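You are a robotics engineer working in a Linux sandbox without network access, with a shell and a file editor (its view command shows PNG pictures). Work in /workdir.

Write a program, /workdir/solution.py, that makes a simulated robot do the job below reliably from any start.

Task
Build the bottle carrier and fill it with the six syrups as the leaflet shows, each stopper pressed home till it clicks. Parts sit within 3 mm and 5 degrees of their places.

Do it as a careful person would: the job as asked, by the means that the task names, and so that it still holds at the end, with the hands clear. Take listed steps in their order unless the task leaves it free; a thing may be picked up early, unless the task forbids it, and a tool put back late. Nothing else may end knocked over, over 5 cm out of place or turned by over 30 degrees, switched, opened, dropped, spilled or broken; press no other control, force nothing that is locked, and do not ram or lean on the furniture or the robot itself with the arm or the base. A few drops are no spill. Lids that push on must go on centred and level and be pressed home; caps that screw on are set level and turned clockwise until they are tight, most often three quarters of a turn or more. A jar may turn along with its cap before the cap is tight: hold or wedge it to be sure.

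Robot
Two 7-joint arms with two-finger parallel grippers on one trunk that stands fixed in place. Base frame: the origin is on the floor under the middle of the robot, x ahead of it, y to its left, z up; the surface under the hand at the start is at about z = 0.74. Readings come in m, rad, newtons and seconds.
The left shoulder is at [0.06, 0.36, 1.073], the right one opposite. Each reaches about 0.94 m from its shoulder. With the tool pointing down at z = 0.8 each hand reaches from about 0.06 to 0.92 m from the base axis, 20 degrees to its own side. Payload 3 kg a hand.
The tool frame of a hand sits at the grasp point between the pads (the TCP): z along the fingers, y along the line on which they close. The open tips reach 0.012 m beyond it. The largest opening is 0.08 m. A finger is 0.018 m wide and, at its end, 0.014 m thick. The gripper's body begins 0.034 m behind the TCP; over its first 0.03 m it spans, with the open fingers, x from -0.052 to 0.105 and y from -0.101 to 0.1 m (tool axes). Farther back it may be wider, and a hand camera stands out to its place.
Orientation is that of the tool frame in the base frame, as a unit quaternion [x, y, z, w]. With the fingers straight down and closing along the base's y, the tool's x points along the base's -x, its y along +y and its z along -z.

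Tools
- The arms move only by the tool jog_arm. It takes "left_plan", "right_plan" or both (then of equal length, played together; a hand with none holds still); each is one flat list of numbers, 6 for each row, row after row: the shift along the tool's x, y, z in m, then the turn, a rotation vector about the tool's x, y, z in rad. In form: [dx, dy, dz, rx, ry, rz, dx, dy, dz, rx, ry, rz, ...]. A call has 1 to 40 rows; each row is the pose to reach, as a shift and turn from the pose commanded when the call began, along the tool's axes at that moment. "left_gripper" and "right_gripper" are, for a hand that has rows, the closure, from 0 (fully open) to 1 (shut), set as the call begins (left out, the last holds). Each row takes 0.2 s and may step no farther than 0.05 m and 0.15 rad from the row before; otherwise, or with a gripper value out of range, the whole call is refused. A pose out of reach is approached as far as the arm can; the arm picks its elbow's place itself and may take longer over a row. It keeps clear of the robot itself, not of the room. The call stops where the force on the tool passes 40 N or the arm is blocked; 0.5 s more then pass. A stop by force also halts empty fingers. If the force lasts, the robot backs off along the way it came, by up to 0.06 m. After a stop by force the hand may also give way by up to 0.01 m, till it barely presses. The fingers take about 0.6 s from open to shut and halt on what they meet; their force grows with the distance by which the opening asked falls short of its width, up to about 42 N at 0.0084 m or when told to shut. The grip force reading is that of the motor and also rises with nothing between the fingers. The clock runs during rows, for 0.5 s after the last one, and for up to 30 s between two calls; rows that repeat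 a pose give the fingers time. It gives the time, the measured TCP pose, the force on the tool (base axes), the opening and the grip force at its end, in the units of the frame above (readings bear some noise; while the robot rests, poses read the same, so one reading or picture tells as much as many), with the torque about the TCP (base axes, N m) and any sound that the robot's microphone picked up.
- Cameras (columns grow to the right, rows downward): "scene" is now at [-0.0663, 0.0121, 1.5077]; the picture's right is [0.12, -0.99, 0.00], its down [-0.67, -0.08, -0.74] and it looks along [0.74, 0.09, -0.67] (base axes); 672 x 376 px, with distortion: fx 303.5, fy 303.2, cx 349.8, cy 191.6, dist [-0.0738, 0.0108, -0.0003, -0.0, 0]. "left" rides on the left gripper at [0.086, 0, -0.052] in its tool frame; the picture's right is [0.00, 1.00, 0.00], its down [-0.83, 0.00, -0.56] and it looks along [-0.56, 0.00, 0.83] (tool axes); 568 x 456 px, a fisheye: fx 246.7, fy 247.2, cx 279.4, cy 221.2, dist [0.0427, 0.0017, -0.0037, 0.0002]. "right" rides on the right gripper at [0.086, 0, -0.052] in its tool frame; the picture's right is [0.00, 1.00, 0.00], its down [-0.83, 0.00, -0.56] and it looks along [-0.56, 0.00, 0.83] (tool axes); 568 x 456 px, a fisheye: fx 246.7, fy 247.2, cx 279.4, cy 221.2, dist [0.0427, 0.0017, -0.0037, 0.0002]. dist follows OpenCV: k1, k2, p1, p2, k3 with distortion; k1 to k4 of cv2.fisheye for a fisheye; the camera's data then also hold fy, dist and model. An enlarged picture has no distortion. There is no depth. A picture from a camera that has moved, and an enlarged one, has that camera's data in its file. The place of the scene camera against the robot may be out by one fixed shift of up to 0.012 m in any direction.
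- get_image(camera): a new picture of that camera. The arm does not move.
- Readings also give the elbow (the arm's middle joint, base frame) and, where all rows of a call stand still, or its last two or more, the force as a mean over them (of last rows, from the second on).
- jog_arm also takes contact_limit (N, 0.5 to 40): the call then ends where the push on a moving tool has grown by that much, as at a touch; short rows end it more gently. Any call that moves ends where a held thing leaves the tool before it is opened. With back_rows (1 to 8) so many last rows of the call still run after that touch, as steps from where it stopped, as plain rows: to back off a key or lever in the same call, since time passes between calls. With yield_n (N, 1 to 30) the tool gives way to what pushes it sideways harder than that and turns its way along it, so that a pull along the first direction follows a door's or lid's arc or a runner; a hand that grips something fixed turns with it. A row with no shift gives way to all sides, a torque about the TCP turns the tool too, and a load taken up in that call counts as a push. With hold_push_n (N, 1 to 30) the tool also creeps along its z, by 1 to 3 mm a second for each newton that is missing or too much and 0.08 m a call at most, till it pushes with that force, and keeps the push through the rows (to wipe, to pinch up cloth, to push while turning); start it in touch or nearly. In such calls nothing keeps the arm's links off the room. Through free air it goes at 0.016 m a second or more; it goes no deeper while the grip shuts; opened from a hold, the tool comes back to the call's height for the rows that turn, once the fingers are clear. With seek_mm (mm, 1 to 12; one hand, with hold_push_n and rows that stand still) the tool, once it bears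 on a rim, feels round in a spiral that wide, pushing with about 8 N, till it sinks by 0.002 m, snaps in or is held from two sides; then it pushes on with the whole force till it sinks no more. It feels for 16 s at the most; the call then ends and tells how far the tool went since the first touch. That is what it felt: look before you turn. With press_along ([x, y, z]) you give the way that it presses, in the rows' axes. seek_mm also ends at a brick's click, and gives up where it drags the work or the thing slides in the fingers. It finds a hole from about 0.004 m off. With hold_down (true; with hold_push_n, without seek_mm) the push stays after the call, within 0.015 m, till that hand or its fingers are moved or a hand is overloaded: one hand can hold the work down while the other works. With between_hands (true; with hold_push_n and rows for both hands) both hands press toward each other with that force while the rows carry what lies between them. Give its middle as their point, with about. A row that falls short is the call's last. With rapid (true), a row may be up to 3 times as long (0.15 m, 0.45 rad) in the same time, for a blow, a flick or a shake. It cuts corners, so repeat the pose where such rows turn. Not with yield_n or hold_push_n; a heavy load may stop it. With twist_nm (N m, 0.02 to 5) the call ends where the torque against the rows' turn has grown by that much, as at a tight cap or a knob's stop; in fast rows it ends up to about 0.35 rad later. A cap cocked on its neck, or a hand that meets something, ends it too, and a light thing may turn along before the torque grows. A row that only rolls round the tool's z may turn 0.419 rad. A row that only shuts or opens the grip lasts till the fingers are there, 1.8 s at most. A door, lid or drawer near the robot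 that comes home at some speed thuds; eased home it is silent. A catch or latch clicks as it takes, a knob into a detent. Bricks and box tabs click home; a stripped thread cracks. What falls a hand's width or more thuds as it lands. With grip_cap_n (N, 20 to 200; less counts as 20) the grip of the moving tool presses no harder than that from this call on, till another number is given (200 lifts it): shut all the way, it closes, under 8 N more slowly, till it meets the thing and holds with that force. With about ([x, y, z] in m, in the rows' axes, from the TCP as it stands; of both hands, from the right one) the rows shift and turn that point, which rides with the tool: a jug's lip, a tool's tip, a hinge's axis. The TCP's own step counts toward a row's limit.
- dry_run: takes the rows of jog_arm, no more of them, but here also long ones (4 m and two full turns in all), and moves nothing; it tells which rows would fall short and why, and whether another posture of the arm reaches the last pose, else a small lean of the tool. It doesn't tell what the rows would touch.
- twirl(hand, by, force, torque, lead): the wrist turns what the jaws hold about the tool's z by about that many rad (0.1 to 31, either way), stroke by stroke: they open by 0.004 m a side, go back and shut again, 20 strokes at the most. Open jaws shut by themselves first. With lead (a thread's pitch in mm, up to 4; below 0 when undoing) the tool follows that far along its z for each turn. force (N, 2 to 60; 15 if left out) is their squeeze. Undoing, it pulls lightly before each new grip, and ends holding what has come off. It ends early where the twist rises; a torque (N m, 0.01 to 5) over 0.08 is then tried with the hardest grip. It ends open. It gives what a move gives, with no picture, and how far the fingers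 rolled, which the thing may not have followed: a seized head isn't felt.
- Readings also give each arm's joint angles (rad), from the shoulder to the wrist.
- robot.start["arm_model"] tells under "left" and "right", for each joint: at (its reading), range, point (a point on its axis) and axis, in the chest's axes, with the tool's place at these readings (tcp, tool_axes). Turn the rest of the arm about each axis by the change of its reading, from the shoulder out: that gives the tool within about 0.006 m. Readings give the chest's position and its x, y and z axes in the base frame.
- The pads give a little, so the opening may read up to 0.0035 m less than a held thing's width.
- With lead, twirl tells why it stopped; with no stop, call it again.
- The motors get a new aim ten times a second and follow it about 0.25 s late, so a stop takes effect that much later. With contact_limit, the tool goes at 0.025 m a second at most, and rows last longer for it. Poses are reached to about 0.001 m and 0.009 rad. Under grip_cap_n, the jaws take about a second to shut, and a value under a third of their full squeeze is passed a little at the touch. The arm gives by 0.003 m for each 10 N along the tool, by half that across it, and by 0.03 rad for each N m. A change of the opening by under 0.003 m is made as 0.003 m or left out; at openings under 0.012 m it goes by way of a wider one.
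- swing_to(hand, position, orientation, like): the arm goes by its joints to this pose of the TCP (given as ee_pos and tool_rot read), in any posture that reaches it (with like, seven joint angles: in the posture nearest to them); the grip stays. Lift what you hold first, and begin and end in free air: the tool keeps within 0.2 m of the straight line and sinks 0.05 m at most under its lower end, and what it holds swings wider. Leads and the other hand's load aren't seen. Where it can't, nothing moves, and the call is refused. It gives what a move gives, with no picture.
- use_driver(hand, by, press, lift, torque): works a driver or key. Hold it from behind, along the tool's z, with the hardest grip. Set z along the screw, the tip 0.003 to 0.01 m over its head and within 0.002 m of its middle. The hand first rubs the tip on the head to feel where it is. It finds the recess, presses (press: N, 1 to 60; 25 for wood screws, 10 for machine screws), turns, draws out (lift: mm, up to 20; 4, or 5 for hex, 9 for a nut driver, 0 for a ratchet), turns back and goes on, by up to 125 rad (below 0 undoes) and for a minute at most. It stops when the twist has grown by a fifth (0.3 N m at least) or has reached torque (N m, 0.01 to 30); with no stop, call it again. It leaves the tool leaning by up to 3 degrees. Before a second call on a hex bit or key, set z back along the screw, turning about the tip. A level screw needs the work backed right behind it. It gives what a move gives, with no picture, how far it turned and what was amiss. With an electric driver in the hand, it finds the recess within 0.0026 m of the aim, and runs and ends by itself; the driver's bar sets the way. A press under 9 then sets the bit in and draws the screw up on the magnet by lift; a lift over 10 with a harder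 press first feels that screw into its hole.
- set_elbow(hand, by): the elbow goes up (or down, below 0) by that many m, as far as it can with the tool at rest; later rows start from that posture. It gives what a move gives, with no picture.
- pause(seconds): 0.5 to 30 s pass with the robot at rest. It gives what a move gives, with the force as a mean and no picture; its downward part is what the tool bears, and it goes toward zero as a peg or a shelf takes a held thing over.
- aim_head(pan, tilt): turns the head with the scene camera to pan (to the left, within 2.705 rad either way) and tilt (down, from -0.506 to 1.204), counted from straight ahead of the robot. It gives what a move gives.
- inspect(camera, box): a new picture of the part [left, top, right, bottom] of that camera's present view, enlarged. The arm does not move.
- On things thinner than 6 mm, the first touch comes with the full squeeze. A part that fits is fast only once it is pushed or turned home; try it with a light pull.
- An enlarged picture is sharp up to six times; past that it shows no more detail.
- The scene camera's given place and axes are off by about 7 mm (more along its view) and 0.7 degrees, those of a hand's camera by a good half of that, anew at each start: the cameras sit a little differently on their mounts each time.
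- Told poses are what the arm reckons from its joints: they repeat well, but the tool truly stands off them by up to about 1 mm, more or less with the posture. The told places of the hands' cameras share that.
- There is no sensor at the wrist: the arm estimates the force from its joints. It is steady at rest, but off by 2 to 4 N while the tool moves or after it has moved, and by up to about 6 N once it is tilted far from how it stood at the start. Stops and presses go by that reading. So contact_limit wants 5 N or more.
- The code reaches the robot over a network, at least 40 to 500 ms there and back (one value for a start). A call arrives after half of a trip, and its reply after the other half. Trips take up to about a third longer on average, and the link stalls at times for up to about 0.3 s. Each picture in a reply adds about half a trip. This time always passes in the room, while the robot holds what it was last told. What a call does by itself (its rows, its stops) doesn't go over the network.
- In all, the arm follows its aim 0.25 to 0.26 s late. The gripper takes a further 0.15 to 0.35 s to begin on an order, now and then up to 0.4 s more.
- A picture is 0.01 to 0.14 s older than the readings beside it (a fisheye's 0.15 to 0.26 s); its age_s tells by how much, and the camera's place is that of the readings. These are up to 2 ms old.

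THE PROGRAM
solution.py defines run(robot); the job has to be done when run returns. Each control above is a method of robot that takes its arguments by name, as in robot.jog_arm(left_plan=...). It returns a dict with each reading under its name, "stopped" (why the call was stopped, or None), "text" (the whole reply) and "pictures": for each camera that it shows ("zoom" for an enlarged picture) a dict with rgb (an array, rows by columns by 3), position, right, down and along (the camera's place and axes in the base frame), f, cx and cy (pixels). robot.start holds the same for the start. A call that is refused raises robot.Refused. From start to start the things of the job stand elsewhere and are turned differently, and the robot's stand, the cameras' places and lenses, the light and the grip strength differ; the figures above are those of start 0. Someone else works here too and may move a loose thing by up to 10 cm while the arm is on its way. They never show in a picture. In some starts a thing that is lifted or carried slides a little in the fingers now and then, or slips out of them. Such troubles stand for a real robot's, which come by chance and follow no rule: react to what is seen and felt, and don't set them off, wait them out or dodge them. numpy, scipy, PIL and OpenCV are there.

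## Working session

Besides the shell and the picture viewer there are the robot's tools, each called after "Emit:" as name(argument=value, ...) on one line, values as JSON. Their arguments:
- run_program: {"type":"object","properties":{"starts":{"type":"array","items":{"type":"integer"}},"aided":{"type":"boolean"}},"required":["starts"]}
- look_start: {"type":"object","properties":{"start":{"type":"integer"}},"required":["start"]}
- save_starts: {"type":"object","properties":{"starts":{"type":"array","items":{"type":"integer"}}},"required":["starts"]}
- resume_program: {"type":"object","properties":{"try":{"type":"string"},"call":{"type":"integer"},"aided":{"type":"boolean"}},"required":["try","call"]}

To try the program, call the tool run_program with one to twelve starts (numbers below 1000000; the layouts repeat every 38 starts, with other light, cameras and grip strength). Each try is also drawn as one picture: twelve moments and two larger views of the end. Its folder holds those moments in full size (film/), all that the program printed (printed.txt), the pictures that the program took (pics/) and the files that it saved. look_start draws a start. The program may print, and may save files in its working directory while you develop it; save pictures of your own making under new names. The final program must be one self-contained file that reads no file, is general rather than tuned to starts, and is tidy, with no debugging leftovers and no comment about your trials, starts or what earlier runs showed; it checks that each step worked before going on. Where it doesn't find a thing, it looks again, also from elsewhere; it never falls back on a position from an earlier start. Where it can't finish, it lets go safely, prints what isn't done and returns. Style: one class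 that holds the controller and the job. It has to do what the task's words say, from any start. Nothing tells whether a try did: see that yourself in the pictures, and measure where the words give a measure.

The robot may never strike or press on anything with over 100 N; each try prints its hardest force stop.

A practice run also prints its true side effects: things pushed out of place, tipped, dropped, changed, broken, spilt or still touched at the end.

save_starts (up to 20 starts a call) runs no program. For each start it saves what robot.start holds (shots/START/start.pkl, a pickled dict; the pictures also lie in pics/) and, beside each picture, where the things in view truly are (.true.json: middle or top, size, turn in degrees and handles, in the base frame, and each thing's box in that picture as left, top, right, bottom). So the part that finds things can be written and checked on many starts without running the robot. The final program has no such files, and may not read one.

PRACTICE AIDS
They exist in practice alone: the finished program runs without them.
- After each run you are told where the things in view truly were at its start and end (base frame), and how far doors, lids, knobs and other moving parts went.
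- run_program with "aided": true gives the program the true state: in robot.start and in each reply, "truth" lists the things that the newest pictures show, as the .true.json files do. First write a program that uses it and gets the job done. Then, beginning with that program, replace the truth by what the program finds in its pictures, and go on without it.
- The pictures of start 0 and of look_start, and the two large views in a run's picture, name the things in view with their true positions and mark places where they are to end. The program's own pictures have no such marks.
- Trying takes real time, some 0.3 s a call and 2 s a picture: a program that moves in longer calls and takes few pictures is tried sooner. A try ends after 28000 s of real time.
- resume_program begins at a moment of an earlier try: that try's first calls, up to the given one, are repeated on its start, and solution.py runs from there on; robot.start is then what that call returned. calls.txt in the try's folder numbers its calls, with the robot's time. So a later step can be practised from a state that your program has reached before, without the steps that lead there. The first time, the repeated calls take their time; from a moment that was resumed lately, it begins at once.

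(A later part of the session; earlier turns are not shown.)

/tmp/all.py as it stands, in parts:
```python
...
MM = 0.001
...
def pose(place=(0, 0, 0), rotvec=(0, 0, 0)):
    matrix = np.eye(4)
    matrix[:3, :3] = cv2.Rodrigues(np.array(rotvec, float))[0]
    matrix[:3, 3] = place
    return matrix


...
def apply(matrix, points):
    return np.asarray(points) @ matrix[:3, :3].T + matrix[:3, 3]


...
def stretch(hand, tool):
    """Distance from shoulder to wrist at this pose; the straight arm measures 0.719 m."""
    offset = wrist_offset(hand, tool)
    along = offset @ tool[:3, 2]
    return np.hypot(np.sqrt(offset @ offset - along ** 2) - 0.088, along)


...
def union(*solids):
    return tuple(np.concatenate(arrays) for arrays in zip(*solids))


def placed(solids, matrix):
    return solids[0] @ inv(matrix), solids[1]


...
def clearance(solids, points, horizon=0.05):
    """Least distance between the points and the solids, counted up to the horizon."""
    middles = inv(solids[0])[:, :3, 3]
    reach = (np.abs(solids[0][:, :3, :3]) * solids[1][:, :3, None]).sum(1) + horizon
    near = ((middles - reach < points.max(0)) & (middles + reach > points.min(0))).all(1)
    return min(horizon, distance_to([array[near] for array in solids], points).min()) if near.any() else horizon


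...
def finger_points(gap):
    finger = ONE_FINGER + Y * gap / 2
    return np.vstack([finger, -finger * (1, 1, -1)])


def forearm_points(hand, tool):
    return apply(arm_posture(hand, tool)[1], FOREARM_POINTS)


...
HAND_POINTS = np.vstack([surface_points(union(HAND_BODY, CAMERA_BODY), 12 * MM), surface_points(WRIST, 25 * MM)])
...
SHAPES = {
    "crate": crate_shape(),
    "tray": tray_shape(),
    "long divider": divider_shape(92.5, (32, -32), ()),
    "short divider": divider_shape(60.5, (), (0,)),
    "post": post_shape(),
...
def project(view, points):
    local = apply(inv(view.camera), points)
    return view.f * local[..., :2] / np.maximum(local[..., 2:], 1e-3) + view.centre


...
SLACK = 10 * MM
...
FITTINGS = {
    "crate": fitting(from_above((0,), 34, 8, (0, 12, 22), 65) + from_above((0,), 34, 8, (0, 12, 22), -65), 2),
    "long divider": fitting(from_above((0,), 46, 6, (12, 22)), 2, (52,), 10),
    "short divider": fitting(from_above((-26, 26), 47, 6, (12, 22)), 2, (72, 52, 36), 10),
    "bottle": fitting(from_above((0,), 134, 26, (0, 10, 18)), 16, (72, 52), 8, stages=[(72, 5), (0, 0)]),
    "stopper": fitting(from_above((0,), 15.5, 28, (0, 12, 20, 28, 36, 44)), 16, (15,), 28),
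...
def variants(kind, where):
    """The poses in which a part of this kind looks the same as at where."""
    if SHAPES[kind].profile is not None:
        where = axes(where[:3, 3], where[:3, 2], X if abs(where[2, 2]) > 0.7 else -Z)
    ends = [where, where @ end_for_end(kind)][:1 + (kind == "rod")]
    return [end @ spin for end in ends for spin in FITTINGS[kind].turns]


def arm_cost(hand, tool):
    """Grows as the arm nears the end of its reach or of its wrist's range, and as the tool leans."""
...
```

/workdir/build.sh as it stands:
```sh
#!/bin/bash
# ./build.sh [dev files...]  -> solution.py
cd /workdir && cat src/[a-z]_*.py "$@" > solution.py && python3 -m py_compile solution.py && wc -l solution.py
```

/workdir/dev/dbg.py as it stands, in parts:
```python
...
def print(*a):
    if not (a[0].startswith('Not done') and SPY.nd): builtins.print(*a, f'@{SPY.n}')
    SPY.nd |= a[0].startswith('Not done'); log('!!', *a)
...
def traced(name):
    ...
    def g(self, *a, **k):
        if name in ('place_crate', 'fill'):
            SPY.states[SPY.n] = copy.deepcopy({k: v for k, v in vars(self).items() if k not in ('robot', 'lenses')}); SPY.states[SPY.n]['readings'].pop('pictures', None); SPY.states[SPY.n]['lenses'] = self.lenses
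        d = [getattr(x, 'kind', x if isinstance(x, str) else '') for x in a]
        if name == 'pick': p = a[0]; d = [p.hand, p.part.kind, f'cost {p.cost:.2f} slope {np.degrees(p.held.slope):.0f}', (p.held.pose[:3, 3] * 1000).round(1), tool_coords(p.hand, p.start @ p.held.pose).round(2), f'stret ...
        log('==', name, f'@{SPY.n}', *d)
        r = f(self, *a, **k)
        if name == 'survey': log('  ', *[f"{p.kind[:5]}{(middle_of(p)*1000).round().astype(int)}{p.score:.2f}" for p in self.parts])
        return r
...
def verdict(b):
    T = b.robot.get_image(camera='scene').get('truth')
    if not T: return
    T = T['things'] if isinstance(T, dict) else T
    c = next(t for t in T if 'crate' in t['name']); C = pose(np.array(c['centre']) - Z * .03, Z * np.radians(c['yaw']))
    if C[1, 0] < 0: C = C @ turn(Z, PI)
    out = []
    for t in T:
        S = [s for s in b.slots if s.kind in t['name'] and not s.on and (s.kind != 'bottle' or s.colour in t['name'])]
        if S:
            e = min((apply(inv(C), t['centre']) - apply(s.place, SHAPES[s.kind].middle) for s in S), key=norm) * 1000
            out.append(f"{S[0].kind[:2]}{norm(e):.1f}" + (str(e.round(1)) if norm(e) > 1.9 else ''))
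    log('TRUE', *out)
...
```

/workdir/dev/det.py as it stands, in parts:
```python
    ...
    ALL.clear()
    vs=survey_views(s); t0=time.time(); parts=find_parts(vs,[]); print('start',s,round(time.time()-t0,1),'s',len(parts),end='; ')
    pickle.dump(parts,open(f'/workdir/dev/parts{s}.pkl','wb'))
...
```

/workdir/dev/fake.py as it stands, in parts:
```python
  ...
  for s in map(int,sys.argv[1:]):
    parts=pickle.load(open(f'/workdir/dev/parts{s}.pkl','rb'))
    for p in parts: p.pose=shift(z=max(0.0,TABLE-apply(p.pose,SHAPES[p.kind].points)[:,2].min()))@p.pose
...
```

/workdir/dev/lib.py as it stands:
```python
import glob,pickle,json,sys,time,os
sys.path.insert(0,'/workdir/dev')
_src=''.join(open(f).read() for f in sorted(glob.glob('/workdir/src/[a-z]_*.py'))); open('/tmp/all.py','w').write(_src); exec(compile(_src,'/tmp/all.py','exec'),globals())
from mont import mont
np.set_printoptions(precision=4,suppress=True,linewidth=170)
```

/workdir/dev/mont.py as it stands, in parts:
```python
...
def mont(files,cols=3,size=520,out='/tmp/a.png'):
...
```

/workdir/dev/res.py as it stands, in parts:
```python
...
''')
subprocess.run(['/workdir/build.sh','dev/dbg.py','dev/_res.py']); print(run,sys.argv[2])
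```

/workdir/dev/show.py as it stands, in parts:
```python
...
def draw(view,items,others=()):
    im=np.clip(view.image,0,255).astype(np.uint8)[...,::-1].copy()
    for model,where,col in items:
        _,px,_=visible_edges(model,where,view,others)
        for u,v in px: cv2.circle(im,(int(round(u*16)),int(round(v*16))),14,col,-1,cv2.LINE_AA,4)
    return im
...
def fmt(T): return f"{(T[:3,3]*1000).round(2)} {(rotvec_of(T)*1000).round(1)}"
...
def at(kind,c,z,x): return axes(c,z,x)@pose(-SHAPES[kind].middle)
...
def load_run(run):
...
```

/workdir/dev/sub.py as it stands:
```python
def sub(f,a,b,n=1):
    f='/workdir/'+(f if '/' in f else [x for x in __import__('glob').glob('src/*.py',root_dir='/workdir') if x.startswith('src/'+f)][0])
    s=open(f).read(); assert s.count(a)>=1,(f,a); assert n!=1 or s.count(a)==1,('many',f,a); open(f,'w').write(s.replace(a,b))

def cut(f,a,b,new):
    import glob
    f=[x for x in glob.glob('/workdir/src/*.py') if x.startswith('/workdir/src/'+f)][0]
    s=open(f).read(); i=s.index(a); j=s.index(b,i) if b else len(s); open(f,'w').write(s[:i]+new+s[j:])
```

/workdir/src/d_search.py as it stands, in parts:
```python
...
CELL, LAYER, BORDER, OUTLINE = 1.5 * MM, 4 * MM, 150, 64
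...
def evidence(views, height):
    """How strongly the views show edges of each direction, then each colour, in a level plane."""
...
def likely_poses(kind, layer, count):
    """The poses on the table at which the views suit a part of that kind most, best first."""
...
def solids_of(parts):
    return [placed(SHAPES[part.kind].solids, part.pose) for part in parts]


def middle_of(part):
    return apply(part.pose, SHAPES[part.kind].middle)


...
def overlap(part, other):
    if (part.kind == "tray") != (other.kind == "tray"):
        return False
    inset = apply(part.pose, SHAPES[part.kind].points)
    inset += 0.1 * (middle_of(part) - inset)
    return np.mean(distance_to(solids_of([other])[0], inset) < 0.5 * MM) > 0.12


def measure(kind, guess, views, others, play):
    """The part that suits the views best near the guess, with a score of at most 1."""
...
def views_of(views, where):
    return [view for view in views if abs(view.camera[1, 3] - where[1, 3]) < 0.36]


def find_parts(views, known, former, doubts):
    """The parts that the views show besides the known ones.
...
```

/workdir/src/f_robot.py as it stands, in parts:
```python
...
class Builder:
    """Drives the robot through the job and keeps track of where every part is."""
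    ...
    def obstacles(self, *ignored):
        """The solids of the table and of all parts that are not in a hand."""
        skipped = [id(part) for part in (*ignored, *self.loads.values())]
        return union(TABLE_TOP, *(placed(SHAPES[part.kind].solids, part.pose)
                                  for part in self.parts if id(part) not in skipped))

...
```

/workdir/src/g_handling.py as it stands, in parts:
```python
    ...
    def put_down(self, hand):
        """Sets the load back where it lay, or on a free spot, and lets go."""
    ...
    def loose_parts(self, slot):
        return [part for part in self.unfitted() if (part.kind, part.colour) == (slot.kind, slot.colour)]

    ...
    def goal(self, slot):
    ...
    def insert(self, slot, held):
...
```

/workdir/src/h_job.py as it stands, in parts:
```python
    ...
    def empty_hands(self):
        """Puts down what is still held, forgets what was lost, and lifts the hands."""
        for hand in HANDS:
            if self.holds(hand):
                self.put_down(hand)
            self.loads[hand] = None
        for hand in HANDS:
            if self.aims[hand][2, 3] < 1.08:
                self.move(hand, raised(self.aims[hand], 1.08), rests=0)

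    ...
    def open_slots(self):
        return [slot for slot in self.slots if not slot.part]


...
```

```bash
cd /workdir && cat > /tmp/e.py <<'E'
import sys; sys.path.insert(0,'/workdir/dev')
from sub import sub,cut
sub('h','''                self.put_down(hand)
            self.loads[hand] = None
''','''                self.put_down(hand)
            elif self.loads[hand]:
                self.loads[hand].pose, self.loads[hand] = self.loads[hand].origin, None
''')
sub('dev/det.py','find_parts(vs,[])','find_parts(vs,[],[],[])')
sub('dev/dbg.py',"{p.score:.2f}\" for p in self.parts","{p.match*p.score**.5:.2f}\" for p in self.parts")
sub('dev/dbg.py',"apply(s.place, SHAPES[s.kind].middle) for s in S","apply(s.place, SHAPES[s.kind].middle) + Z * .0025 * (s.kind == 'bottle') for s in S")
E
python3 /tmp/e.py; ./build.sh dev/dbg.py; cd dev; python3 fake.py 6 | head -3; python3 det.py 0 6 | tail -10
```

```text
1658 solution.py
6 cr0.0/90 lo0.7/78 sh0.4/78 sh1.2/68 bo0.3/80 bo0.5/80 bo0.0/90 bo0.0/90 bo0.0/90 bo0.5/80 st0.3/78 st0.0/90 st0.0/90 st0.3/78 st0.8/70 st1.9/54 po6.3/-12 po5.4/-12k-0.1 pe3.1/0 pe1.9/27 ro0.2/16 929s/427/e44/18s
     fore:42@stopper12 hand:6@peg18 sw-:-19@long divider0 sw+:-77@post16
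start 0 14.1 s 23; start 6 13.5 s 23; 
crate    0.81/0.00/1.4 0.74/0.11/1.3
tray     0.48/0.04/0.0 0.51/0.11/0.0
long div 0.77/0.28/1.7 0.67/0.40/1.7
short di 0.84/0.31/1.1 0.73/0.38/2.6
post     0.76/0.49/1.2 0.81/0.51/1.6
rod      0.74/0.00/0.8 0.67/0.82/1.9
bottle   0.64/0.27/2.6 0.71/0.36/2.5
stopper  0.73/0.45/0.9 0.64/0.49/0.9
peg      0.78/0.00/1.3 0.65/0.00/3.0
```

Emit:
run_program(starts=[5,6,46,47,49,50,51,52], aided=true)

```text
start 5: the program ran to its end; ended at 1153 s after 687 calls; force stops 0; side effects: none; picture: runs/022_start5/film.png
truly, at the start (base frame, m): carrier crate middle [0.752, 0.062, 0.77], turned 16.0 degrees; handle post middle [0.77, -0.23, 0.762], turned 0.0 degrees; locking peg middle [0.61, -0.215, 0.761], turned -90.0 degrees; short divider middle [0.662, -0.087, 0.78], turned 0.0 degrees; handle post middle [0.777, -0.343, 0.761], turned -4.0 degrees; locking peg middle [0.61, -0.3, 0.761], turned -90.0 degrees; short divider middle [0.818, -0.087, 0.78], turned 0.0 degrees; long divider middle [0.77, -0.127, 0.78], turned 0.0 degrees; handle rod middle [0.77, -0.168, 0.764], turned 0.0 degrees; raspberry syrup bottle middle [0.614, 0.519, 0.826], turned -89.0 degrees; raspberry syrup bottle middle [0.794, 0.521, 0.826], turned -89.0 degrees; quince syrup bottle middle [0.704, 0.52, 0.826], turned -89.0 degrees; quince syrup bottle middle [0.705, 0.425, 0.826], turned -89.0 degrees; mint syrup bottle middle [0.795, 0.426, 0.826], turned -89.0 degrees; mint syrup bottle middle [0.615, 0.424, 0.826], turned -89.0 degrees; cork stopper middle [0.611, 0.349, 0.758], turned -89.0 degrees
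truly, at the end (base frame, m): carrier crate middle [0.643, 0.107, 0.77], turned -90.0 degrees; handle post middle [0.643, 0.003, 0.868], turned -90.0 degrees; locking peg middle [0.643, -0.016, 0.777], turned -90.0 degrees; short divider middle [0.643, 0.139, 0.784], turned -180.0 degrees; handle post middle [0.643, 0.21, 0.868], turned 90.0 degrees; locking peg middle [0.643, 0.229, 0.778], turned 90.0 degrees; short divider middle [0.643, 0.076, 0.784], turned 0.0 degrees; long divider middle [0.643, 0.107, 0.784], turned 90.0 degrees; handle rod middle [0.643, 0.108, 0.965], turned 90.0 degrees; raspberry syrup bottle middle [0.675, 0.17, 0.83], turned -179.0 degrees; raspberry syrup bottle middle [0.611, 0.171, 0.83], turned -134.0 degrees; quince syrup bottle middle [0.675, 0.107, 0.83], turned -157.0 degrees; quince syrup bottle middle [0.611, 0.107, 0.83], turned -158.0 degrees; mint syrup bottle middle [0.611, 0.042, 0.83], turned -112.0 degrees; mint syrup bottle middle [0.674, 0.043, 0.83], turned -112.0 degrees; cork stopper middle [0.675, 0.107, 0.913], turned -90.0 degrees

start 6: the program ran to its end; ended at 1213 s after 718 calls; force stops 0; side effects: none; picture: runs/022_start6/film.png
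truly, at the start (base frame, m): carrier crate middle [0.763, 0.066, 0.77], turned -148.0 degrees; handle post middle [0.817, -0.271, 0.762], turned -3.0 degrees; locking peg middle [0.658, -0.247, 0.761], turned -93.0 degrees; short divider middle [0.718, -0.122, 0.78], turned -3.0 degrees; handle post middle [0.865, -0.401, 0.758], turned -7.0 degrees; locking peg middle [0.653, -0.331, 0.761], turned -93.0 degrees; short divider middle [0.873, -0.131, 0.78], turned -3.0 degrees; long divider middle [0.823, -0.168, 0.78], turned -3.0 degrees; handle rod middle [0.821, -0.209, 0.764], turned -3.0 degrees; raspberry syrup bottle middle [0.662, 0.457, 0.826], turned -92.0 degrees; raspberry syrup bottle middle [0.842, 0.452, 0.826], turned -92.0 degrees; quince syrup bottle middle [0.752, 0.454, 0.826], turned -92.0 degrees; quince syrup bottle middle [0.749, 0.36, 0.826], turned -92.0 degrees; mint syrup bottle middle [0.839, 0.357, 0.826], turned -92.0 degrees; mint syrup bottle middle [0.659, 0.362, 0.826], turned -92.0 degrees; cork stopper middle [0.651, 0.288, 0.758], turned -92.0 degrees
truly, at the end (base frame, m): carrier crate middle [0.689, 0.055, 0.77], turned -90.0 degrees; handle post middle [0.69, -0.049, 0.868], turned 89.0 degrees; locking peg middle [0.689, 0.177, 0.778], turned 91.0 degrees; short divider middle [0.689, 0.087, 0.784], turned 0.0 degrees; handle post middle [0.689, 0.158, 0.868], turned 90.0 degrees; locking peg middle [0.69, -0.068, 0.778], turned -90.0 degrees; short divider middle [0.69, 0.023, 0.784], turned 0.0 degrees; long divider middle [0.69, 0.055, 0.784], turned 90.0 degrees; handle rod middle [0.69, 0.054, 0.965], turned 90.0 degrees; raspberry syrup bottle middle [0.721, 0.119, 0.83], turned -114.0 degrees; raspberry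 syrup bottle middle [0.657, 0.119, 0.83], turned -159.0 degrees; quince syrup bottle middle [0.721, 0.055, 0.83], turned -136.0 degrees; quince syrup bottle middle [0.657, 0.055, 0.83], turned -160.0 degrees; mint syrup bottle middle [0.658, -0.01, 0.83], turned -70.0 degrees; mint syrup bottle middle [0.722, -0.009, 0.83], turned -115.0 degrees; cork stopper middle [0.658, -0.01, 0.913], turned -93.0 degrees
Trouble: the place of the post is not where it was. @535

start 46: the program ran to its end; ended at 1336 s after 730 calls; force stops 0; side effects: none; picture: runs/022_start46/film.png
truly, at the start (base frame, m): carrier crate middle [0.77, 0.094, 0.77], turned 20.0 degrees; handle post middle [0.766, -0.254, 0.762], turned 3.0 degrees; locking peg middle [0.605, -0.248, 0.761], turned -87.0 degrees; short divider middle [0.65, -0.117, 0.78], turned 3.0 degrees; handle post middle [0.729, -0.435, 0.746], turned -179.0 degrees; locking peg middle [0.61, -0.333, 0.761], turned -87.0 degrees; short divider middle [0.806, -0.109, 0.78], turned 3.0 degrees; long divider middle [0.76, -0.151, 0.78], turned 3.0 degrees; handle rod middle [0.762, -0.192, 0.764], turned 3.0 degrees; raspberry syrup bottle middle [0.627, 0.491, 0.826], turned -90.0 degrees; raspberry syrup bottle middle [0.807, 0.49, 0.826], turned -90.0 degrees; quince syrup bottle middle [0.717, 0.49, 0.826], turned -90.0 degrees; quince syrup bottle middle [0.717, 0.395, 0.826], turned -90.0 degrees; mint syrup bottle middle [0.807, 0.395, 0.826], turned -90.0 degrees; mint syrup bottle middle [0.627, 0.396, 0.826], turned -90.0 degrees; cork stopper middle [0.621, 0.321, 0.758], turned -90.0 degrees
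truly, at the end (base frame, m): carrier crate middle [0.647, 0.078, 0.77], turned -91.0 degrees; handle post middle [0.648, 0.181, 0.868], turned 89.0 degrees; locking peg middle [0.649, 0.2, 0.778], turned 89.0 degrees; short divider middle [0.647, 0.109, 0.784], turned -1.0 degrees; handle post middle [0.645, -0.026, 0.868], turned -91.0 degrees; locking peg middle [0.645, -0.045, 0.778], turned -90.0 degrees; short divider middle [0.646, 0.045, 0.784], turned -1.0 degrees; long divider middle [0.647, 0.077, 0.784], turned 89.0 degrees; handle rod middle [0.647, 0.077, 0.965], turned 89.0 degrees; raspberry syrup bottle middle [0.68, 0.141, 0.83], turned -136.0 degrees; raspberry syrup bottle middle [0.615, 0.142, 0.83], turned -158.0 degrees; quince syrup bottle middle [0.679, 0.077, 0.83], turned -159.0 degrees; quince syrup bottle middle [0.615, 0.078, 0.83], turned -91.0 degrees; mint syrup bottle middle [0.614, 0.014, 0.83], turned -91.0 degrees; mint syrup bottle middle [0.677, 0.012, 0.83], turned -68.0 degrees; cork stopper middle [0.677, 0.012, 0.913], turned -117.0 degrees
Trouble: the post slipped out of the fingers. @482
Trouble: the post slipped out of the fingers. @522

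start 47: the program ran to its end; ended at 1445 s after 694 calls; force stops 0; side effects: none; picture: runs/022_start47/film.png
truly, at the start (base frame, m): carrier crate middle [0.745, 0.117, 0.77], turned -12.0 degrees; handle post middle [0.824, -0.215, 0.762], turned 2.0 degrees; locking peg middle [0.663, -0.206, 0.761], turned -88.0 degrees; short divider middle [0.71, -0.076, 0.78], turned 2.0 degrees; handle post middle [0.819, -0.289, 0.762], turned 180.0 degrees; locking peg middle [0.667, -0.291, 0.761], turned -88.0 degrees; short divider middle [0.866, -0.07, 0.78], turned 2.0 degrees; long divider middle [0.819, -0.112, 0.78], turned 2.0 degrees; handle rod middle [0.821, -0.152, 0.764], turned 2.0 degrees; raspberry syrup bottle middle [0.652, 0.496, 0.826], turned -89.0 degrees; raspberry syrup bottle middle [0.832, 0.499, 0.826], turned -89.0 degrees; quince syrup bottle middle [0.742, 0.498, 0.826], turned -89.0 degrees; quince syrup bottle middle [0.743, 0.403, 0.826], turned -89.0 degrees; mint syrup bottle middle [0.833, 0.404, 0.826], turned -89.0 degrees; mint syrup bottle middle [0.653, 0.401, 0.826], turned -89.0 degrees; cork stopper middle [0.649, 0.326, 0.758], turned -89.0 degrees
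truly, at the end (base frame, m): carrier crate middle [0.69, 0.103, 0.77], turned -90.0 degrees; handle post middle [0.69, 0.207, 0.868], turned 90.0 degrees; locking peg middle [0.69, -0.019, 0.777], turned -91.0 degrees; short divider middle [0.69, 0.135, 0.784], turned 0.0 degrees; handle post middle [0.69, 0.0, 0.868], turned -90.0 degrees; locking peg middle [0.691, 0.226, 0.777], turned 90.0 degrees; short divider middle [0.69, 0.071, 0.784], turned 0.0 degrees; long divider middle [0.69, 0.103, 0.784], turned 90.0 degrees; handle rod middle [0.691, 0.103, 0.965], turned 90.0 degrees; raspberry syrup bottle middle [0.723, 0.167, 0.83], turned -156.0 degrees; raspberry syrup bottle middle [0.658, 0.167, 0.83], turned -157.0 degrees; quince syrup bottle middle [0.658, 0.103, 0.83], turned -135.0 degrees; quince syrup bottle middle [0.722, 0.103, 0.83], turned -111.0 degrees; mint syrup bottle middle [0.658, 0.039, 0.83], turned -134.0 degrees; mint syrup bottle middle [0.722, 0.04, 0.83], turned -112.0 degrees; cork stopper middle [0.658, 0.039, 0.913], turned -66.0 degrees
Trouble: the place of the post is not where it was. @496

start 49: the program ran to its end; ended at 1170 s after 643 calls; force stops 0; side effects: none; picture: runs/022_start49/film.png
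truly, at the start (base frame, m): carrier crate middle [0.769, 0.086, 0.77], turned -19.0 degrees; handle post middle [0.778, -0.219, 0.762], turned -1.0 degrees; locking peg middle [0.613, -0.191, 0.761], turned -91.0 degrees; short divider middle [0.668, -0.064, 0.78], turned -1.0 degrees; handle post middle [0.749, -0.403, 0.746], turned 172.0 degrees; locking peg middle [0.612, -0.276, 0.761], turned -91.0 degrees; short divider middle [0.824, -0.067, 0.78], turned -1.0 degrees; long divider middle [0.775, -0.106, 0.78], turned -1.0 degrees; handle rod middle [0.774, -0.147, 0.764], turned -1.0 degrees; raspberry syrup bottle middle [0.611, 0.519, 0.826], turned -88.0 degrees; raspberry syrup bottle middle [0.791, 0.526, 0.826], turned -88.0 degrees; quince syrup bottle middle [0.701, 0.523, 0.826], turned -88.0 degrees; quince syrup bottle middle [0.704, 0.428, 0.826], turned -88.0 degrees; mint syrup bottle middle [0.794, 0.431, 0.826], turned -88.0 degrees; mint syrup bottle middle [0.615, 0.424, 0.826], turned -88.0 degrees; cork stopper middle [0.612, 0.349, 0.758], turned -88.0 degrees
truly, at the end (base frame, m): carrier crate middle [0.645, 0.122, 0.77], turned -90.0 degrees; handle post middle [0.645, 0.225, 0.868], turned 89.0 degrees; locking peg middle [0.644, 0.244, 0.778], turned 90.0 degrees; short divider middle [0.644, 0.154, 0.784], turned 0.0 degrees; handle post middle [0.645, 0.018, 0.868], turned -88.0 degrees; locking peg middle [0.646, -0.001, 0.778], turned -90.0 degrees; short divider middle [0.645, 0.09, 0.784], turned 0.0 degrees; long divider middle [0.645, 0.122, 0.784], turned 90.0 degrees; handle rod middle [0.645, 0.123, 0.965], turned 90.0 degrees; raspberry syrup bottle middle [0.678, 0.186, 0.83], turned -156.0 degrees; raspberry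 syrup bottle middle [0.613, 0.185, 0.83], turned -155.0 degrees; quince syrup bottle middle [0.677, 0.122, 0.83], turned -110.0 degrees; quince syrup bottle middle [0.614, 0.121, 0.83], turned -132.0 degrees; mint syrup bottle middle [0.614, 0.057, 0.83], turned -134.0 degrees; mint syrup bottle middle [0.677, 0.058, 0.83], turned -111.0 degrees; cork stopper middle [0.677, 0.122, 0.913], turned -111.0 degrees

start 50: the program ran to its end; ended at 1711 s after 832 calls; force stops 0; side effects: none; picture: runs/022_start50/film.png
truly, at the start (base frame, m): carrier crate middle [0.782, 0.106, 0.77], turned 127.0 degrees; handle post middle [0.816, -0.226, 0.762], turned -2.0 degrees; locking peg middle [0.657, -0.205, 0.761], turned -92.0 degrees; short divider middle [0.713, -0.079, 0.78], turned -2.0 degrees; handle post middle [0.843, -0.347, 0.76], turned -19.0 degrees; locking peg middle [0.654, -0.29, 0.761], turned -92.0 degrees; short divider middle [0.869, -0.084, 0.78], turned -2.0 degrees; long divider middle [0.819, -0.123, 0.78], turned -2.0 degrees; handle rod middle [0.818, -0.163, 0.764], turned -2.0 degrees; raspberry syrup bottle middle [0.67, 0.505, 0.826], turned -90.0 degrees; raspberry syrup bottle middle [0.85, 0.505, 0.826], turned -90.0 degrees; quince syrup bottle middle [0.76, 0.505, 0.826], turned -90.0 degrees; quince syrup bottle middle [0.76, 0.41, 0.826], turned -90.0 degrees; mint syrup bottle middle [0.85, 0.41, 0.826], turned -90.0 degrees; mint syrup bottle middle [0.67, 0.41, 0.826], turned -90.0 degrees; cork stopper middle [0.665, 0.335, 0.758], turned -90.0 degrees
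truly, at the end (base frame, m): carrier crate middle [0.694, 0.106, 0.77], turned 90.0 degrees; handle post middle [0.695, 0.003, 0.868], turned 20.0 degrees; locking peg middle [0.694, 0.228, 0.778], turned 90.0 degrees; short divider middle [0.694, 0.139, 0.784], turned 0.0 degrees; handle post middle [0.694, 0.209, 0.868], turned 87.0 degrees; locking peg middle [0.654, -0.29, 0.761], turned -92.0 degrees; short divider middle [0.694, 0.075, 0.784], turned 0.0 degrees; long divider middle [0.694, 0.107, 0.784], turned 90.0 degrees; handle rod middle [0.818, -0.163, 0.764], turned -2.0 degrees; raspberry syrup bottle middle [0.725, 0.171, 0.83], turned -112.0 degrees; raspberry syrup bottle middle [0.662, 0.17, 0.83], turned -157.0 degrees; quince syrup bottle middle [0.726, 0.106, 0.83], turned -135.0 degrees; quince syrup bottle middle [0.662, 0.106, 0.83], turned -136.0 degrees; mint syrup bottle middle [0.663, 0.042, 0.83], turned -46.0 degrees; mint syrup bottle middle [0.727, 0.043, 0.83], turned -113.0 degrees; cork stopper middle [0.727, 0.043, 0.913], turned -91.0 degrees
Trouble: the right hand was stopped: stopped in row 3 (right hand): the held thing left the tool; the commanded pose is now the measured one. @135
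Trouble: no peg can be reached. @704
Trouble: no peg can be reached. @731
Trouble: no peg can be reached. @763
Trouble: no peg can be reached. @795
Trouble: no peg can be reached. @827
Not done: a peg is not fitted. @831

start 51: the program ran to its end; ended at 463 s after 219 calls; force stops 0; side effects: none; picture: runs/022_start51/film.png
truly, at the start (base frame, m): carrier crate middle [0.797, 0.153, 0.77], turned -26.0 degrees; handle post middle [0.803, -0.167, 0.762], turned -2.0 degrees; locking peg middle [0.644, -0.146, 0.761], turned -92.0 degrees; short divider middle [0.7, -0.02, 0.78], turned -2.0 degrees; handle post middle [0.83, -0.273, 0.762], turned 163.0 degrees; locking peg middle [0.641, -0.231, 0.761], turned -92.0 degrees; short divider middle [0.856, -0.026, 0.78], turned -2.0 degrees; long divider middle [0.807, -0.064, 0.78], turned -2.0 degrees; handle rod middle [0.805, -0.105, 0.764], turned -2.0 degrees; raspberry syrup bottle middle [0.662, 0.557, 0.826], turned -87.0 degrees; raspberry syrup bottle middle [0.842, 0.567, 0.826], turned -87.0 degrees; quince syrup bottle middle [0.752, 0.562, 0.826], turned -87.0 degrees; quince syrup bottle middle [0.757, 0.467, 0.826], turned -87.0 degrees; mint syrup bottle middle [0.847, 0.472, 0.826], turned -87.0 degrees; mint syrup bottle middle [0.668, 0.462, 0.826], turned -87.0 degrees; cork stopper middle [0.667, 0.387, 0.758], turned -87.0 degrees
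truly, at the end (base frame, m): carrier crate middle [0.685, 0.161, 0.77], turned -90.0 degrees; handle post middle [0.803, -0.167, 0.762], turned -2.0 degrees; locking peg middle [0.644, -0.146, 0.761], turned -92.0 degrees; short divider middle [0.7, -0.02, 0.78], turned -2.0 degrees; handle post middle [0.83, -0.273, 0.762], turned 163.0 degrees; locking peg middle [0.641, -0.231, 0.761], turned -92.0 degrees; short divider middle [0.856, -0.026, 0.78], turned -2.0 degrees; long divider middle [0.807, -0.064, 0.78], turned -2.0 degrees; handle rod middle [0.805, -0.105, 0.764], turned -2.0 degrees; raspberry syrup bottle middle [0.662, 0.557, 0.826], turned -87.0 degrees; raspberry syrup bottle middle [0.842, 0.567, 0.826], turned -87.0 degrees; quince syrup bottle middle [0.752, 0.562, 0.826], turned -87.0 degrees; quince syrup bottle middle [0.757, 0.467, 0.826], turned -87.0 degrees; mint syrup bottle middle [0.847, 0.472, 0.826], turned -87.0 degrees; mint syrup bottle middle [0.668, 0.462, 0.826], turned -87.0 degrees; cork stopper middle [0.667, 0.387, 0.758], turned -87.0 degrees
Trouble: no long divider can be reached. @55
Trouble: no long divider can be reached. @83
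Trouble: no long divider can be reached. @115
Trouble: no long divider can be reached. @182
Trouble: no long divider can be reached. @214
Not done: a long divider is not fitted. @218

start 52: the program ran to its end; ended at 1282 s after 685 calls; force stops 0; side effects: none; picture: runs/022_start52/film.png
truly, at the start (base frame, m): carrier crate middle [0.782, 0.097, 0.77], turned -159.0 degrees; handle post middle [0.815, -0.209, 0.762], turned 3.0 degrees; locking peg middle [0.655, -0.202, 0.761], turned -87.0 degrees; short divider middle [0.7, -0.072, 0.78], turned 3.0 degrees; handle post middle [0.827, -0.38, 0.755], turned -22.0 degrees; locking peg middle [0.659, -0.287, 0.761], turned -87.0 degrees; short divider middle [0.856, -0.064, 0.78], turned 3.0 degrees; long divider middle [0.81, -0.106, 0.78], turned 3.0 degrees; handle rod middle [0.812, -0.147, 0.764], turned 3.0 degrees; raspberry syrup bottle middle [0.665, 0.525, 0.826], turned -87.0 degrees; raspberry syrup bottle middle [0.845, 0.534, 0.826], turned -87.0 degrees; quince syrup bottle middle [0.755, 0.53, 0.826], turned -87.0 degrees; quince syrup bottle middle [0.76, 0.435, 0.826], turned -87.0 degrees; mint syrup bottle middle [0.85, 0.439, 0.826], turned -87.0 degrees; mint syrup bottle middle [0.67, 0.43, 0.826], turned -87.0 degrees; cork stopper middle [0.669, 0.355, 0.758], turned -87.0 degrees
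truly, at the end (base frame, m): carrier crate middle [0.695, 0.125, 0.77], turned -91.0 degrees; handle post middle [0.694, 0.021, 0.868], turned -90.0 degrees; locking peg middle [0.696, 0.247, 0.778], turned 89.0 degrees; short divider middle [0.696, 0.157, 0.784], turned -1.0 degrees; handle post middle [0.696, 0.228, 0.868], turned 89.0 degrees; locking peg middle [0.694, 0.002, 0.778], turned -90.0 degrees; short divider middle [0.695, 0.093, 0.784], turned -1.0 degrees; long divider middle [0.695, 0.125, 0.784], turned 89.0 degrees; handle rod middle [0.696, 0.125, 0.965], turned 89.0 degrees; raspberry syrup bottle middle [0.727, 0.188, 0.83], turned -86.0 degrees; raspberry syrup bottle middle [0.664, 0.188, 0.83], turned -108.0 degrees; quince syrup bottle middle [0.664, 0.125, 0.83], turned -132.0 degrees; quince syrup bottle middle [0.726, 0.125, 0.83], turned -133.0 degrees; mint syrup bottle middle [0.662, 0.061, 0.83], turned -43.0 degrees; mint syrup bottle middle [0.726, 0.062, 0.83], turned -88.0 degrees; cork stopper middle [0.662, 0.061, 0.913], turned -116.0 degrees
```

```bash
cd /workdir; python3 dev/sm.py 22 | cut -c1-900
```

```text
022_start46 | lo@55 t S | sh@90 | sh@121 | bo@152 | bo@181 | bo@206 | bo@231 t | bo@255 | bo@281 | st@305 | st@327 h[0.67,-0,0,3.8,-1,1,-0] | st@352 h[0.71,-0.8,-0,4.1,-2,10,0] | st@374 | st@396 t | st@421 | po@447 | po@472 !#482 stopped in row 5 (right hand): the held thing left the tool <<the post slipped out of the fingers.>> | po@513 !#522 stopped in row 5 (right hand): the held thing left the tool <<the post slipped out of the fingers.>> | po@553 H e[0.1,-0.2,-1.7,-3,0,5] | pe@598 H t | pe@646 t | ro@673 e[0.1,-0,9.8,0,0,-0] P P 
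    TRUE po1.1 pe0.1 sh1.1 po0.3 pe1.0 sh1.1 lo1.0 ro1.4 bo0.6 bo1.4 bo0.4 bo0.6 bo0.4 bo1.5
022_start47 | lo@54 | sh@84 h[0.84,-3.1,0,4.7,-1,-17,0] | sh@115 | bo@146 | bo@175 t | bo@199 | bo@224 | bo@249 | bo@275 | st@300 | st@322 | st@344 | st@366 | st@388 | st@410 e[1.7,-0.1,-4.5,22,5,-0] | po@433 | po@460 H <<the place of the post is not where it was.>> DOWN t | po@532 | pe@560 H t e[0.5,-0.4,2,-7,-0,-0] P e[-1,-0.5,0.9,-4,68,0] | pe@612 | ro@636 e[0.2,-0.2,12.2,-1,-1,-0] P P 
    TRUE po0.2 pe1.0 sh0.0 po0.8 pe1.7 sh0.0 lo0.0 ro1.4 bo1.0 bo0.2 bo0.0 bo0.0 bo0.2 bo1.2
022_start49 | lo@55 | sh@84 | sh@115 | bo@148 | bo@177 | bo@202 t | bo@226 | bo@251 | bo@277 | st@302 t | st@325 | st@348 t | st@371 t t | st@394 t | st@415 t t | po@440 | po@467 H t | pe@513 H | pe@562 | ro@586 e[0.1,-0.1,14.4,-2,-2,-0] P e[0.2,-0.1,1.8,-0,-1,-0] P 
    TRUE po0.8 pe1.0 sh1.0 po0.2 pe1.4 sh0.0 lo0.0 ro1.4 bo1.0 bo1.2 bo0.0 bo1.4 bo1.3 bo0.2
022_start5 | lo@54 | sh@83 | sh@117 | bo@150 | bo@179 t | bo@203 t | bo@227 | bo@253 t | bo@279 t | st@304 t | st@327 t | st@349 | st@372 t t | st@393 t | st@415 t e[-1.1,-0.2,-2.3,-23,2,0] | po@438 H H | po@498 H | pe@543 H | pe@592 | ro@617 t e[0.3,-0.2,14.3,-1,-1,-0] P e[0.3,-0.1,1.9,1,0,-0] P 
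    TRUE po0.2 pe1.4 sh0.0 po0.8 pe0.0 sh1.0 lo0.0 ro1.4 bo1.2 bo0.2 bo0.0 bo0.0 bo0.8 bo1.0
022_start50 | lo@91 | sh@120 !#135 stopped in row 3 (right hand): the held thing left the tool <<the right hand was stopped: stopped in row 3 (right hand):>> | sh@200 | sh@229 | bo@260 | bo@288 | bo@312 | bo@337 | bo@361 | bo@385 | st@411 | st@433 | st@455 t | st@477 t | st@504 | st@527 e[-1.2,-0.6,-1.1,-16,45,0] | po@551 H H | po@612 H e[0.4,0.3,-1.7,-2,4,-1] | pe@657 H | pe@704 <<no peg can be reached.>> | pe@731 <<no peg can be reached.>> | pe@763 <<no peg can be reached.>> | pe@795 <<no peg can be reached.>> | pe@827 <<no peg can be reached.>> 
    TRUE po1.3 pe0.0 sh1.0 po0.8 pe277.4[-274.   40.  -17.] sh1.0 lo1.0 ro358.5[-269. -124. -202.] bo1.3 bo0.2 bo0.0 bo0.0 bo1.0 bo1.6
022_start51 | lo@55 <<no long divider can be reached.>> | lo@83 <<no long divider can be reached.>> | lo@115 <<no long divider can be reached.>> | lo@182 <<no long divider can be reached.>> | lo@214 <<no long divider can be reached.>> 
    TRUE po274.6[-224.2 -118.  -106. ] pe190.2[-185.   41.  -17.] sh149.8[-149.  -15.   -4.] po375.9[-330.2 -145.  -106. ] pe274.1[-270.   44.  -17.] sh230.8[-155. -171.   -4.] lo256.0[-225. -122.   -4.] ro354.9[-266. -120. -202.] bo331.9[331.8  -9.   -4. ] bo364.0[ 341.8 -125.    -4. ] bo402.5[401. -35.  -4.] bo308.6[306. -40.  -4.] bo397.1[ 375.2 -130.    -4. ] bo365.5[365.2 -15.   -4. ]
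022_start52 t | lo@56 t S | sh@93 t | sh@123 | bo@154 e[1.8,-0.5,0.4,-1,0,0] | bo@186 | bo@211 | bo@236 | bo@261 | bo@286 | st@310 | st@332 | st@355 | st@377 t | st@399 e[-0.1,-0.4,-1.8,-7,-8,-0] | st@422 e[-1.1,0.2,-1.7,-1,2,0] | po@446 H h[0.91,3.7,-0.2,3.7,0,0,5] H | po@508 H | pe@554 H | pe@603 | ro@628 e[0.1,0,10.6,-0,-1,-0] P P 
    TRUE po0.8 pe1.1 sh0.4 po1.1 pe1.5 sh0.6 lo0.0 ro1.4 bo1.3 bo1.8 bo1.1 bo1.1 bo0.4 bo1.8
022_start6 | lo@55 t | sh@88 | sh@119 h[0.84,0.4,-0.1,4.6,2,6,2] | bo@152 t | bo@181 t | bo@205 | bo@230 | bo@256 t | bo@280 | st@305 | st@327 | st@349 | st@371 t | st@393 | st@415 e[-0.4,-0.9,-1.5,-12,0,0] | po@438 H H | po@499 H h[0.88,-1.3,-1,0.1,-115,-1,25] h[0.91,-5.4,-0,0.2,-2,-76,-1] <<the place of the post is not where it was.>> DOWN t | po@568 h[0.91,2.2,-0,5.8,1,4,0] | pe@595 H | pe@642 t | ro@666 e[0.5,-0.4,12.5,-1,-2,-0] P 
    TRUE po1.0 pe0.0 sh0.0 po0.8 pe1.4 sh1.0 lo1.0 ro1.7 bo0.2 bo0.2 bo0.0 bo0.0 bo1.3 bo1.0
```

```bash
cd /workdir && cat > dev/why.py <<'E'
# python3 dev/why.py RUN CALL : why the plans at that saved state fail
from show import *
d,view=load_run(sys.argv[1]); st=d['states'][int(sys.argv[2])]; b=Builder.__new__(Builder); vars(b).update(st)
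sl=b.open_slots()[0]; goal=b.goal(sl); print(sl.kind,sl.hand,'crate',fmt(b.crate.pose))
def tell(hand,T,w,around):
    return f"st{stretch(hand,T):.3f} arm{arm_cost(hand,T):.1f} fing{1000*clearance(around, apply(T, finger_points(w + SLACK)), 0.004):.1f} body{1000*clearance(around, apply(T, HAND_POINTS), 0.015):.1f} fore{1000*clearance(around, forearm_points(hand,T), 0.04):.0f}"
for p in b.loose_parts(sl):
    print('part',fmt(p.pose))
    for held in FITTINGS[sl.kind].grasps:
        print(' grasp',held.pose[:3,3]*1000,round(np.degrees(held.slope)),held.pose[0,0].round(2))
        for nm,W,around in (('pick',variants(p.kind,p.pose),b.obstacles()),('goal',variants(p.kind,goal),union(b.obstacles(p),placed(SHAPES[p.kind].solids,goal)))):
            W=sorted(W,key=lambda w:arm_cost(sl.hand,w@held.pose))[:2]
            print('    ',nm,' | '.join(tell(sl.hand,w@held.pose,held.width,around) for w in W))
E
python3 dev/why.py 022_start51 55; python3 dev/why.py 022_start50 704
```

```text
long divider right crate [685.28 160.33 740.11] [   0.8   -0.4 1571. ]
part [805.35 -66.82 743.74] [   3.    50.5 3103.5]
 grasp [ 0.     0.    59.609] 78 0.98
     pick st0.684 arm0.9 fing4.0 body15.0 fore40 | st0.760 arminf fing3.2 body15.0 fore40
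     goal st0.703 arminf fing4.0 body15.0 fore40 | st0.756 arminf fing4.0 body15.0 fore40
 grasp [ 0.     0.    59.609] 78 -0.98
     pick st0.684 arm0.8 fing4.0 body14.3 fore40 | st0.760 arminf fing3.2 body14.3 fore40
     goal st0.703 arminf fing4.0 body14.3 fore40 | st0.756 arminf fing4.0 body14.3 fore40
 grasp [ 0.      0.     60.4977] 68 0.93
     pick st0.659 arm0.3 fing4.0 body12.2 fore40 | st0.795 arminf fing3.0 body12.2 fore40
     goal st0.686 arminf fing4.0 body12.2 fore40 | st0.782 arminf fing4.0 body12.2 fore40
peg right crate [693.24 105.28 740.25] [  -1.4    1.7 1569.9]
```

```bash
cd /workdir && cat > /tmp/t.py <<'E'
import sys; sys.path.insert(0,'/workdir/dev')
from show import *
d,view=load_run('022_start50')
st=d['states'][827]; ids=[i for i,v in enumerate(d['views']) if 795<v['call']<=827]; vs=[view(i) for i in ids]
print(ids,[round(float(v.least),1) for v in vs],st['gains'])
known=[p for p in st['parts']]; print([(p.kind,(middle_of(p)*1000).round(),round(p.match,2),round(p.score,2)) for p in known if 'peg' in p.kind or 'rod' in p.kind], [(p.kind,(middle_of(p)*1000).round()) for p in st['doubts']])
layer=cache(lambda level: evidence(vs, level * LAYER))
others=solids_of(p for p in known if p.kind!='tray' and (p.kind!='peg' or p.pose[1,3]>0.2))
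for m,g in likely_poses('peg',layer,8):
    p=measure('peg',g,views_of(vs,g),others,3*MM); print(f'{m:.2f}',(middle_of(p)*1000).round(),f'{p.share:.2f} {p.score:.2f}',[o.kind for o in known if overlap(p,o)])
g=at('peg',(0.654,-0.29,0.761),(0.03,1,0),Z); p=measure('peg',g,views_of(vs,g),others,3*MM); print(p.share,p.score,fmt(p.pose))
ims=[]
for v in views_of(vs,g):
    c=project(v,np.array([0.654,-0.29,0.761])).astype(int); im=draw(v,[]); y,x=np.clip(c[::-1]-60,0,None); ims.append(im[y:y+120,x:x+120])
mont([i for i in ims if i.size],3,400)
E
python3 /tmp/t.py; grep -A0 '^ *crate\[' runs/022_start50/log.txt | sed 's/.*stopp[^ ]* *[0-9]* *[0-9]*\]//; s/  */ /g' | cut -c1-200
```

```text
[206, 207, 208, 209, 210, 211] [4.8, 3.9, 3.4, 4.7, 4.3, 3.2] {'left': array([1.5153, 1.3632, 1.1269]), 'right': array([1.3377, 1.2427, 0.9466])}
[('peg', array([693., 229., 780.]), np.float64(0.73), np.float64(0.55)), ('rod', array([ 818., -161.,  764.]), np.float64(0.85), np.float64(0.79)), ('peg', array([720., 254., 752.]), np.float64(0.59), np.float64(0.55))] [('peg', array([719., 254., 752.])), ('peg', array([755., -29., 751.])), ('peg', array([756., -28., 751.]))]
0.61 [ 921. -168.  759.] 0.55 0.27 ['rod']
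0.60 [713. 234. 751.] 0.48 0.48 ['crate', 'peg']
0.60 [719. 254. 752.] 0.54 0.00 ['peg']
0.59 [ 653. -289.  761.] 0.81 0.29 []
0.58 [748. -44. 763.] 0.39 0.39 []
0.57 [ 886. -175.  752.] 0.36 0.12 []
0.57 [749. -24. 762.] 0.40 0.39 []
0.57 [ 879. -153.  749.] 0.38 0.08 []
0.5897435897435898 0.15480769230769229 [ 657.39 -314.26  760.57] [-1214.2 -1169.  -1251.7]
```

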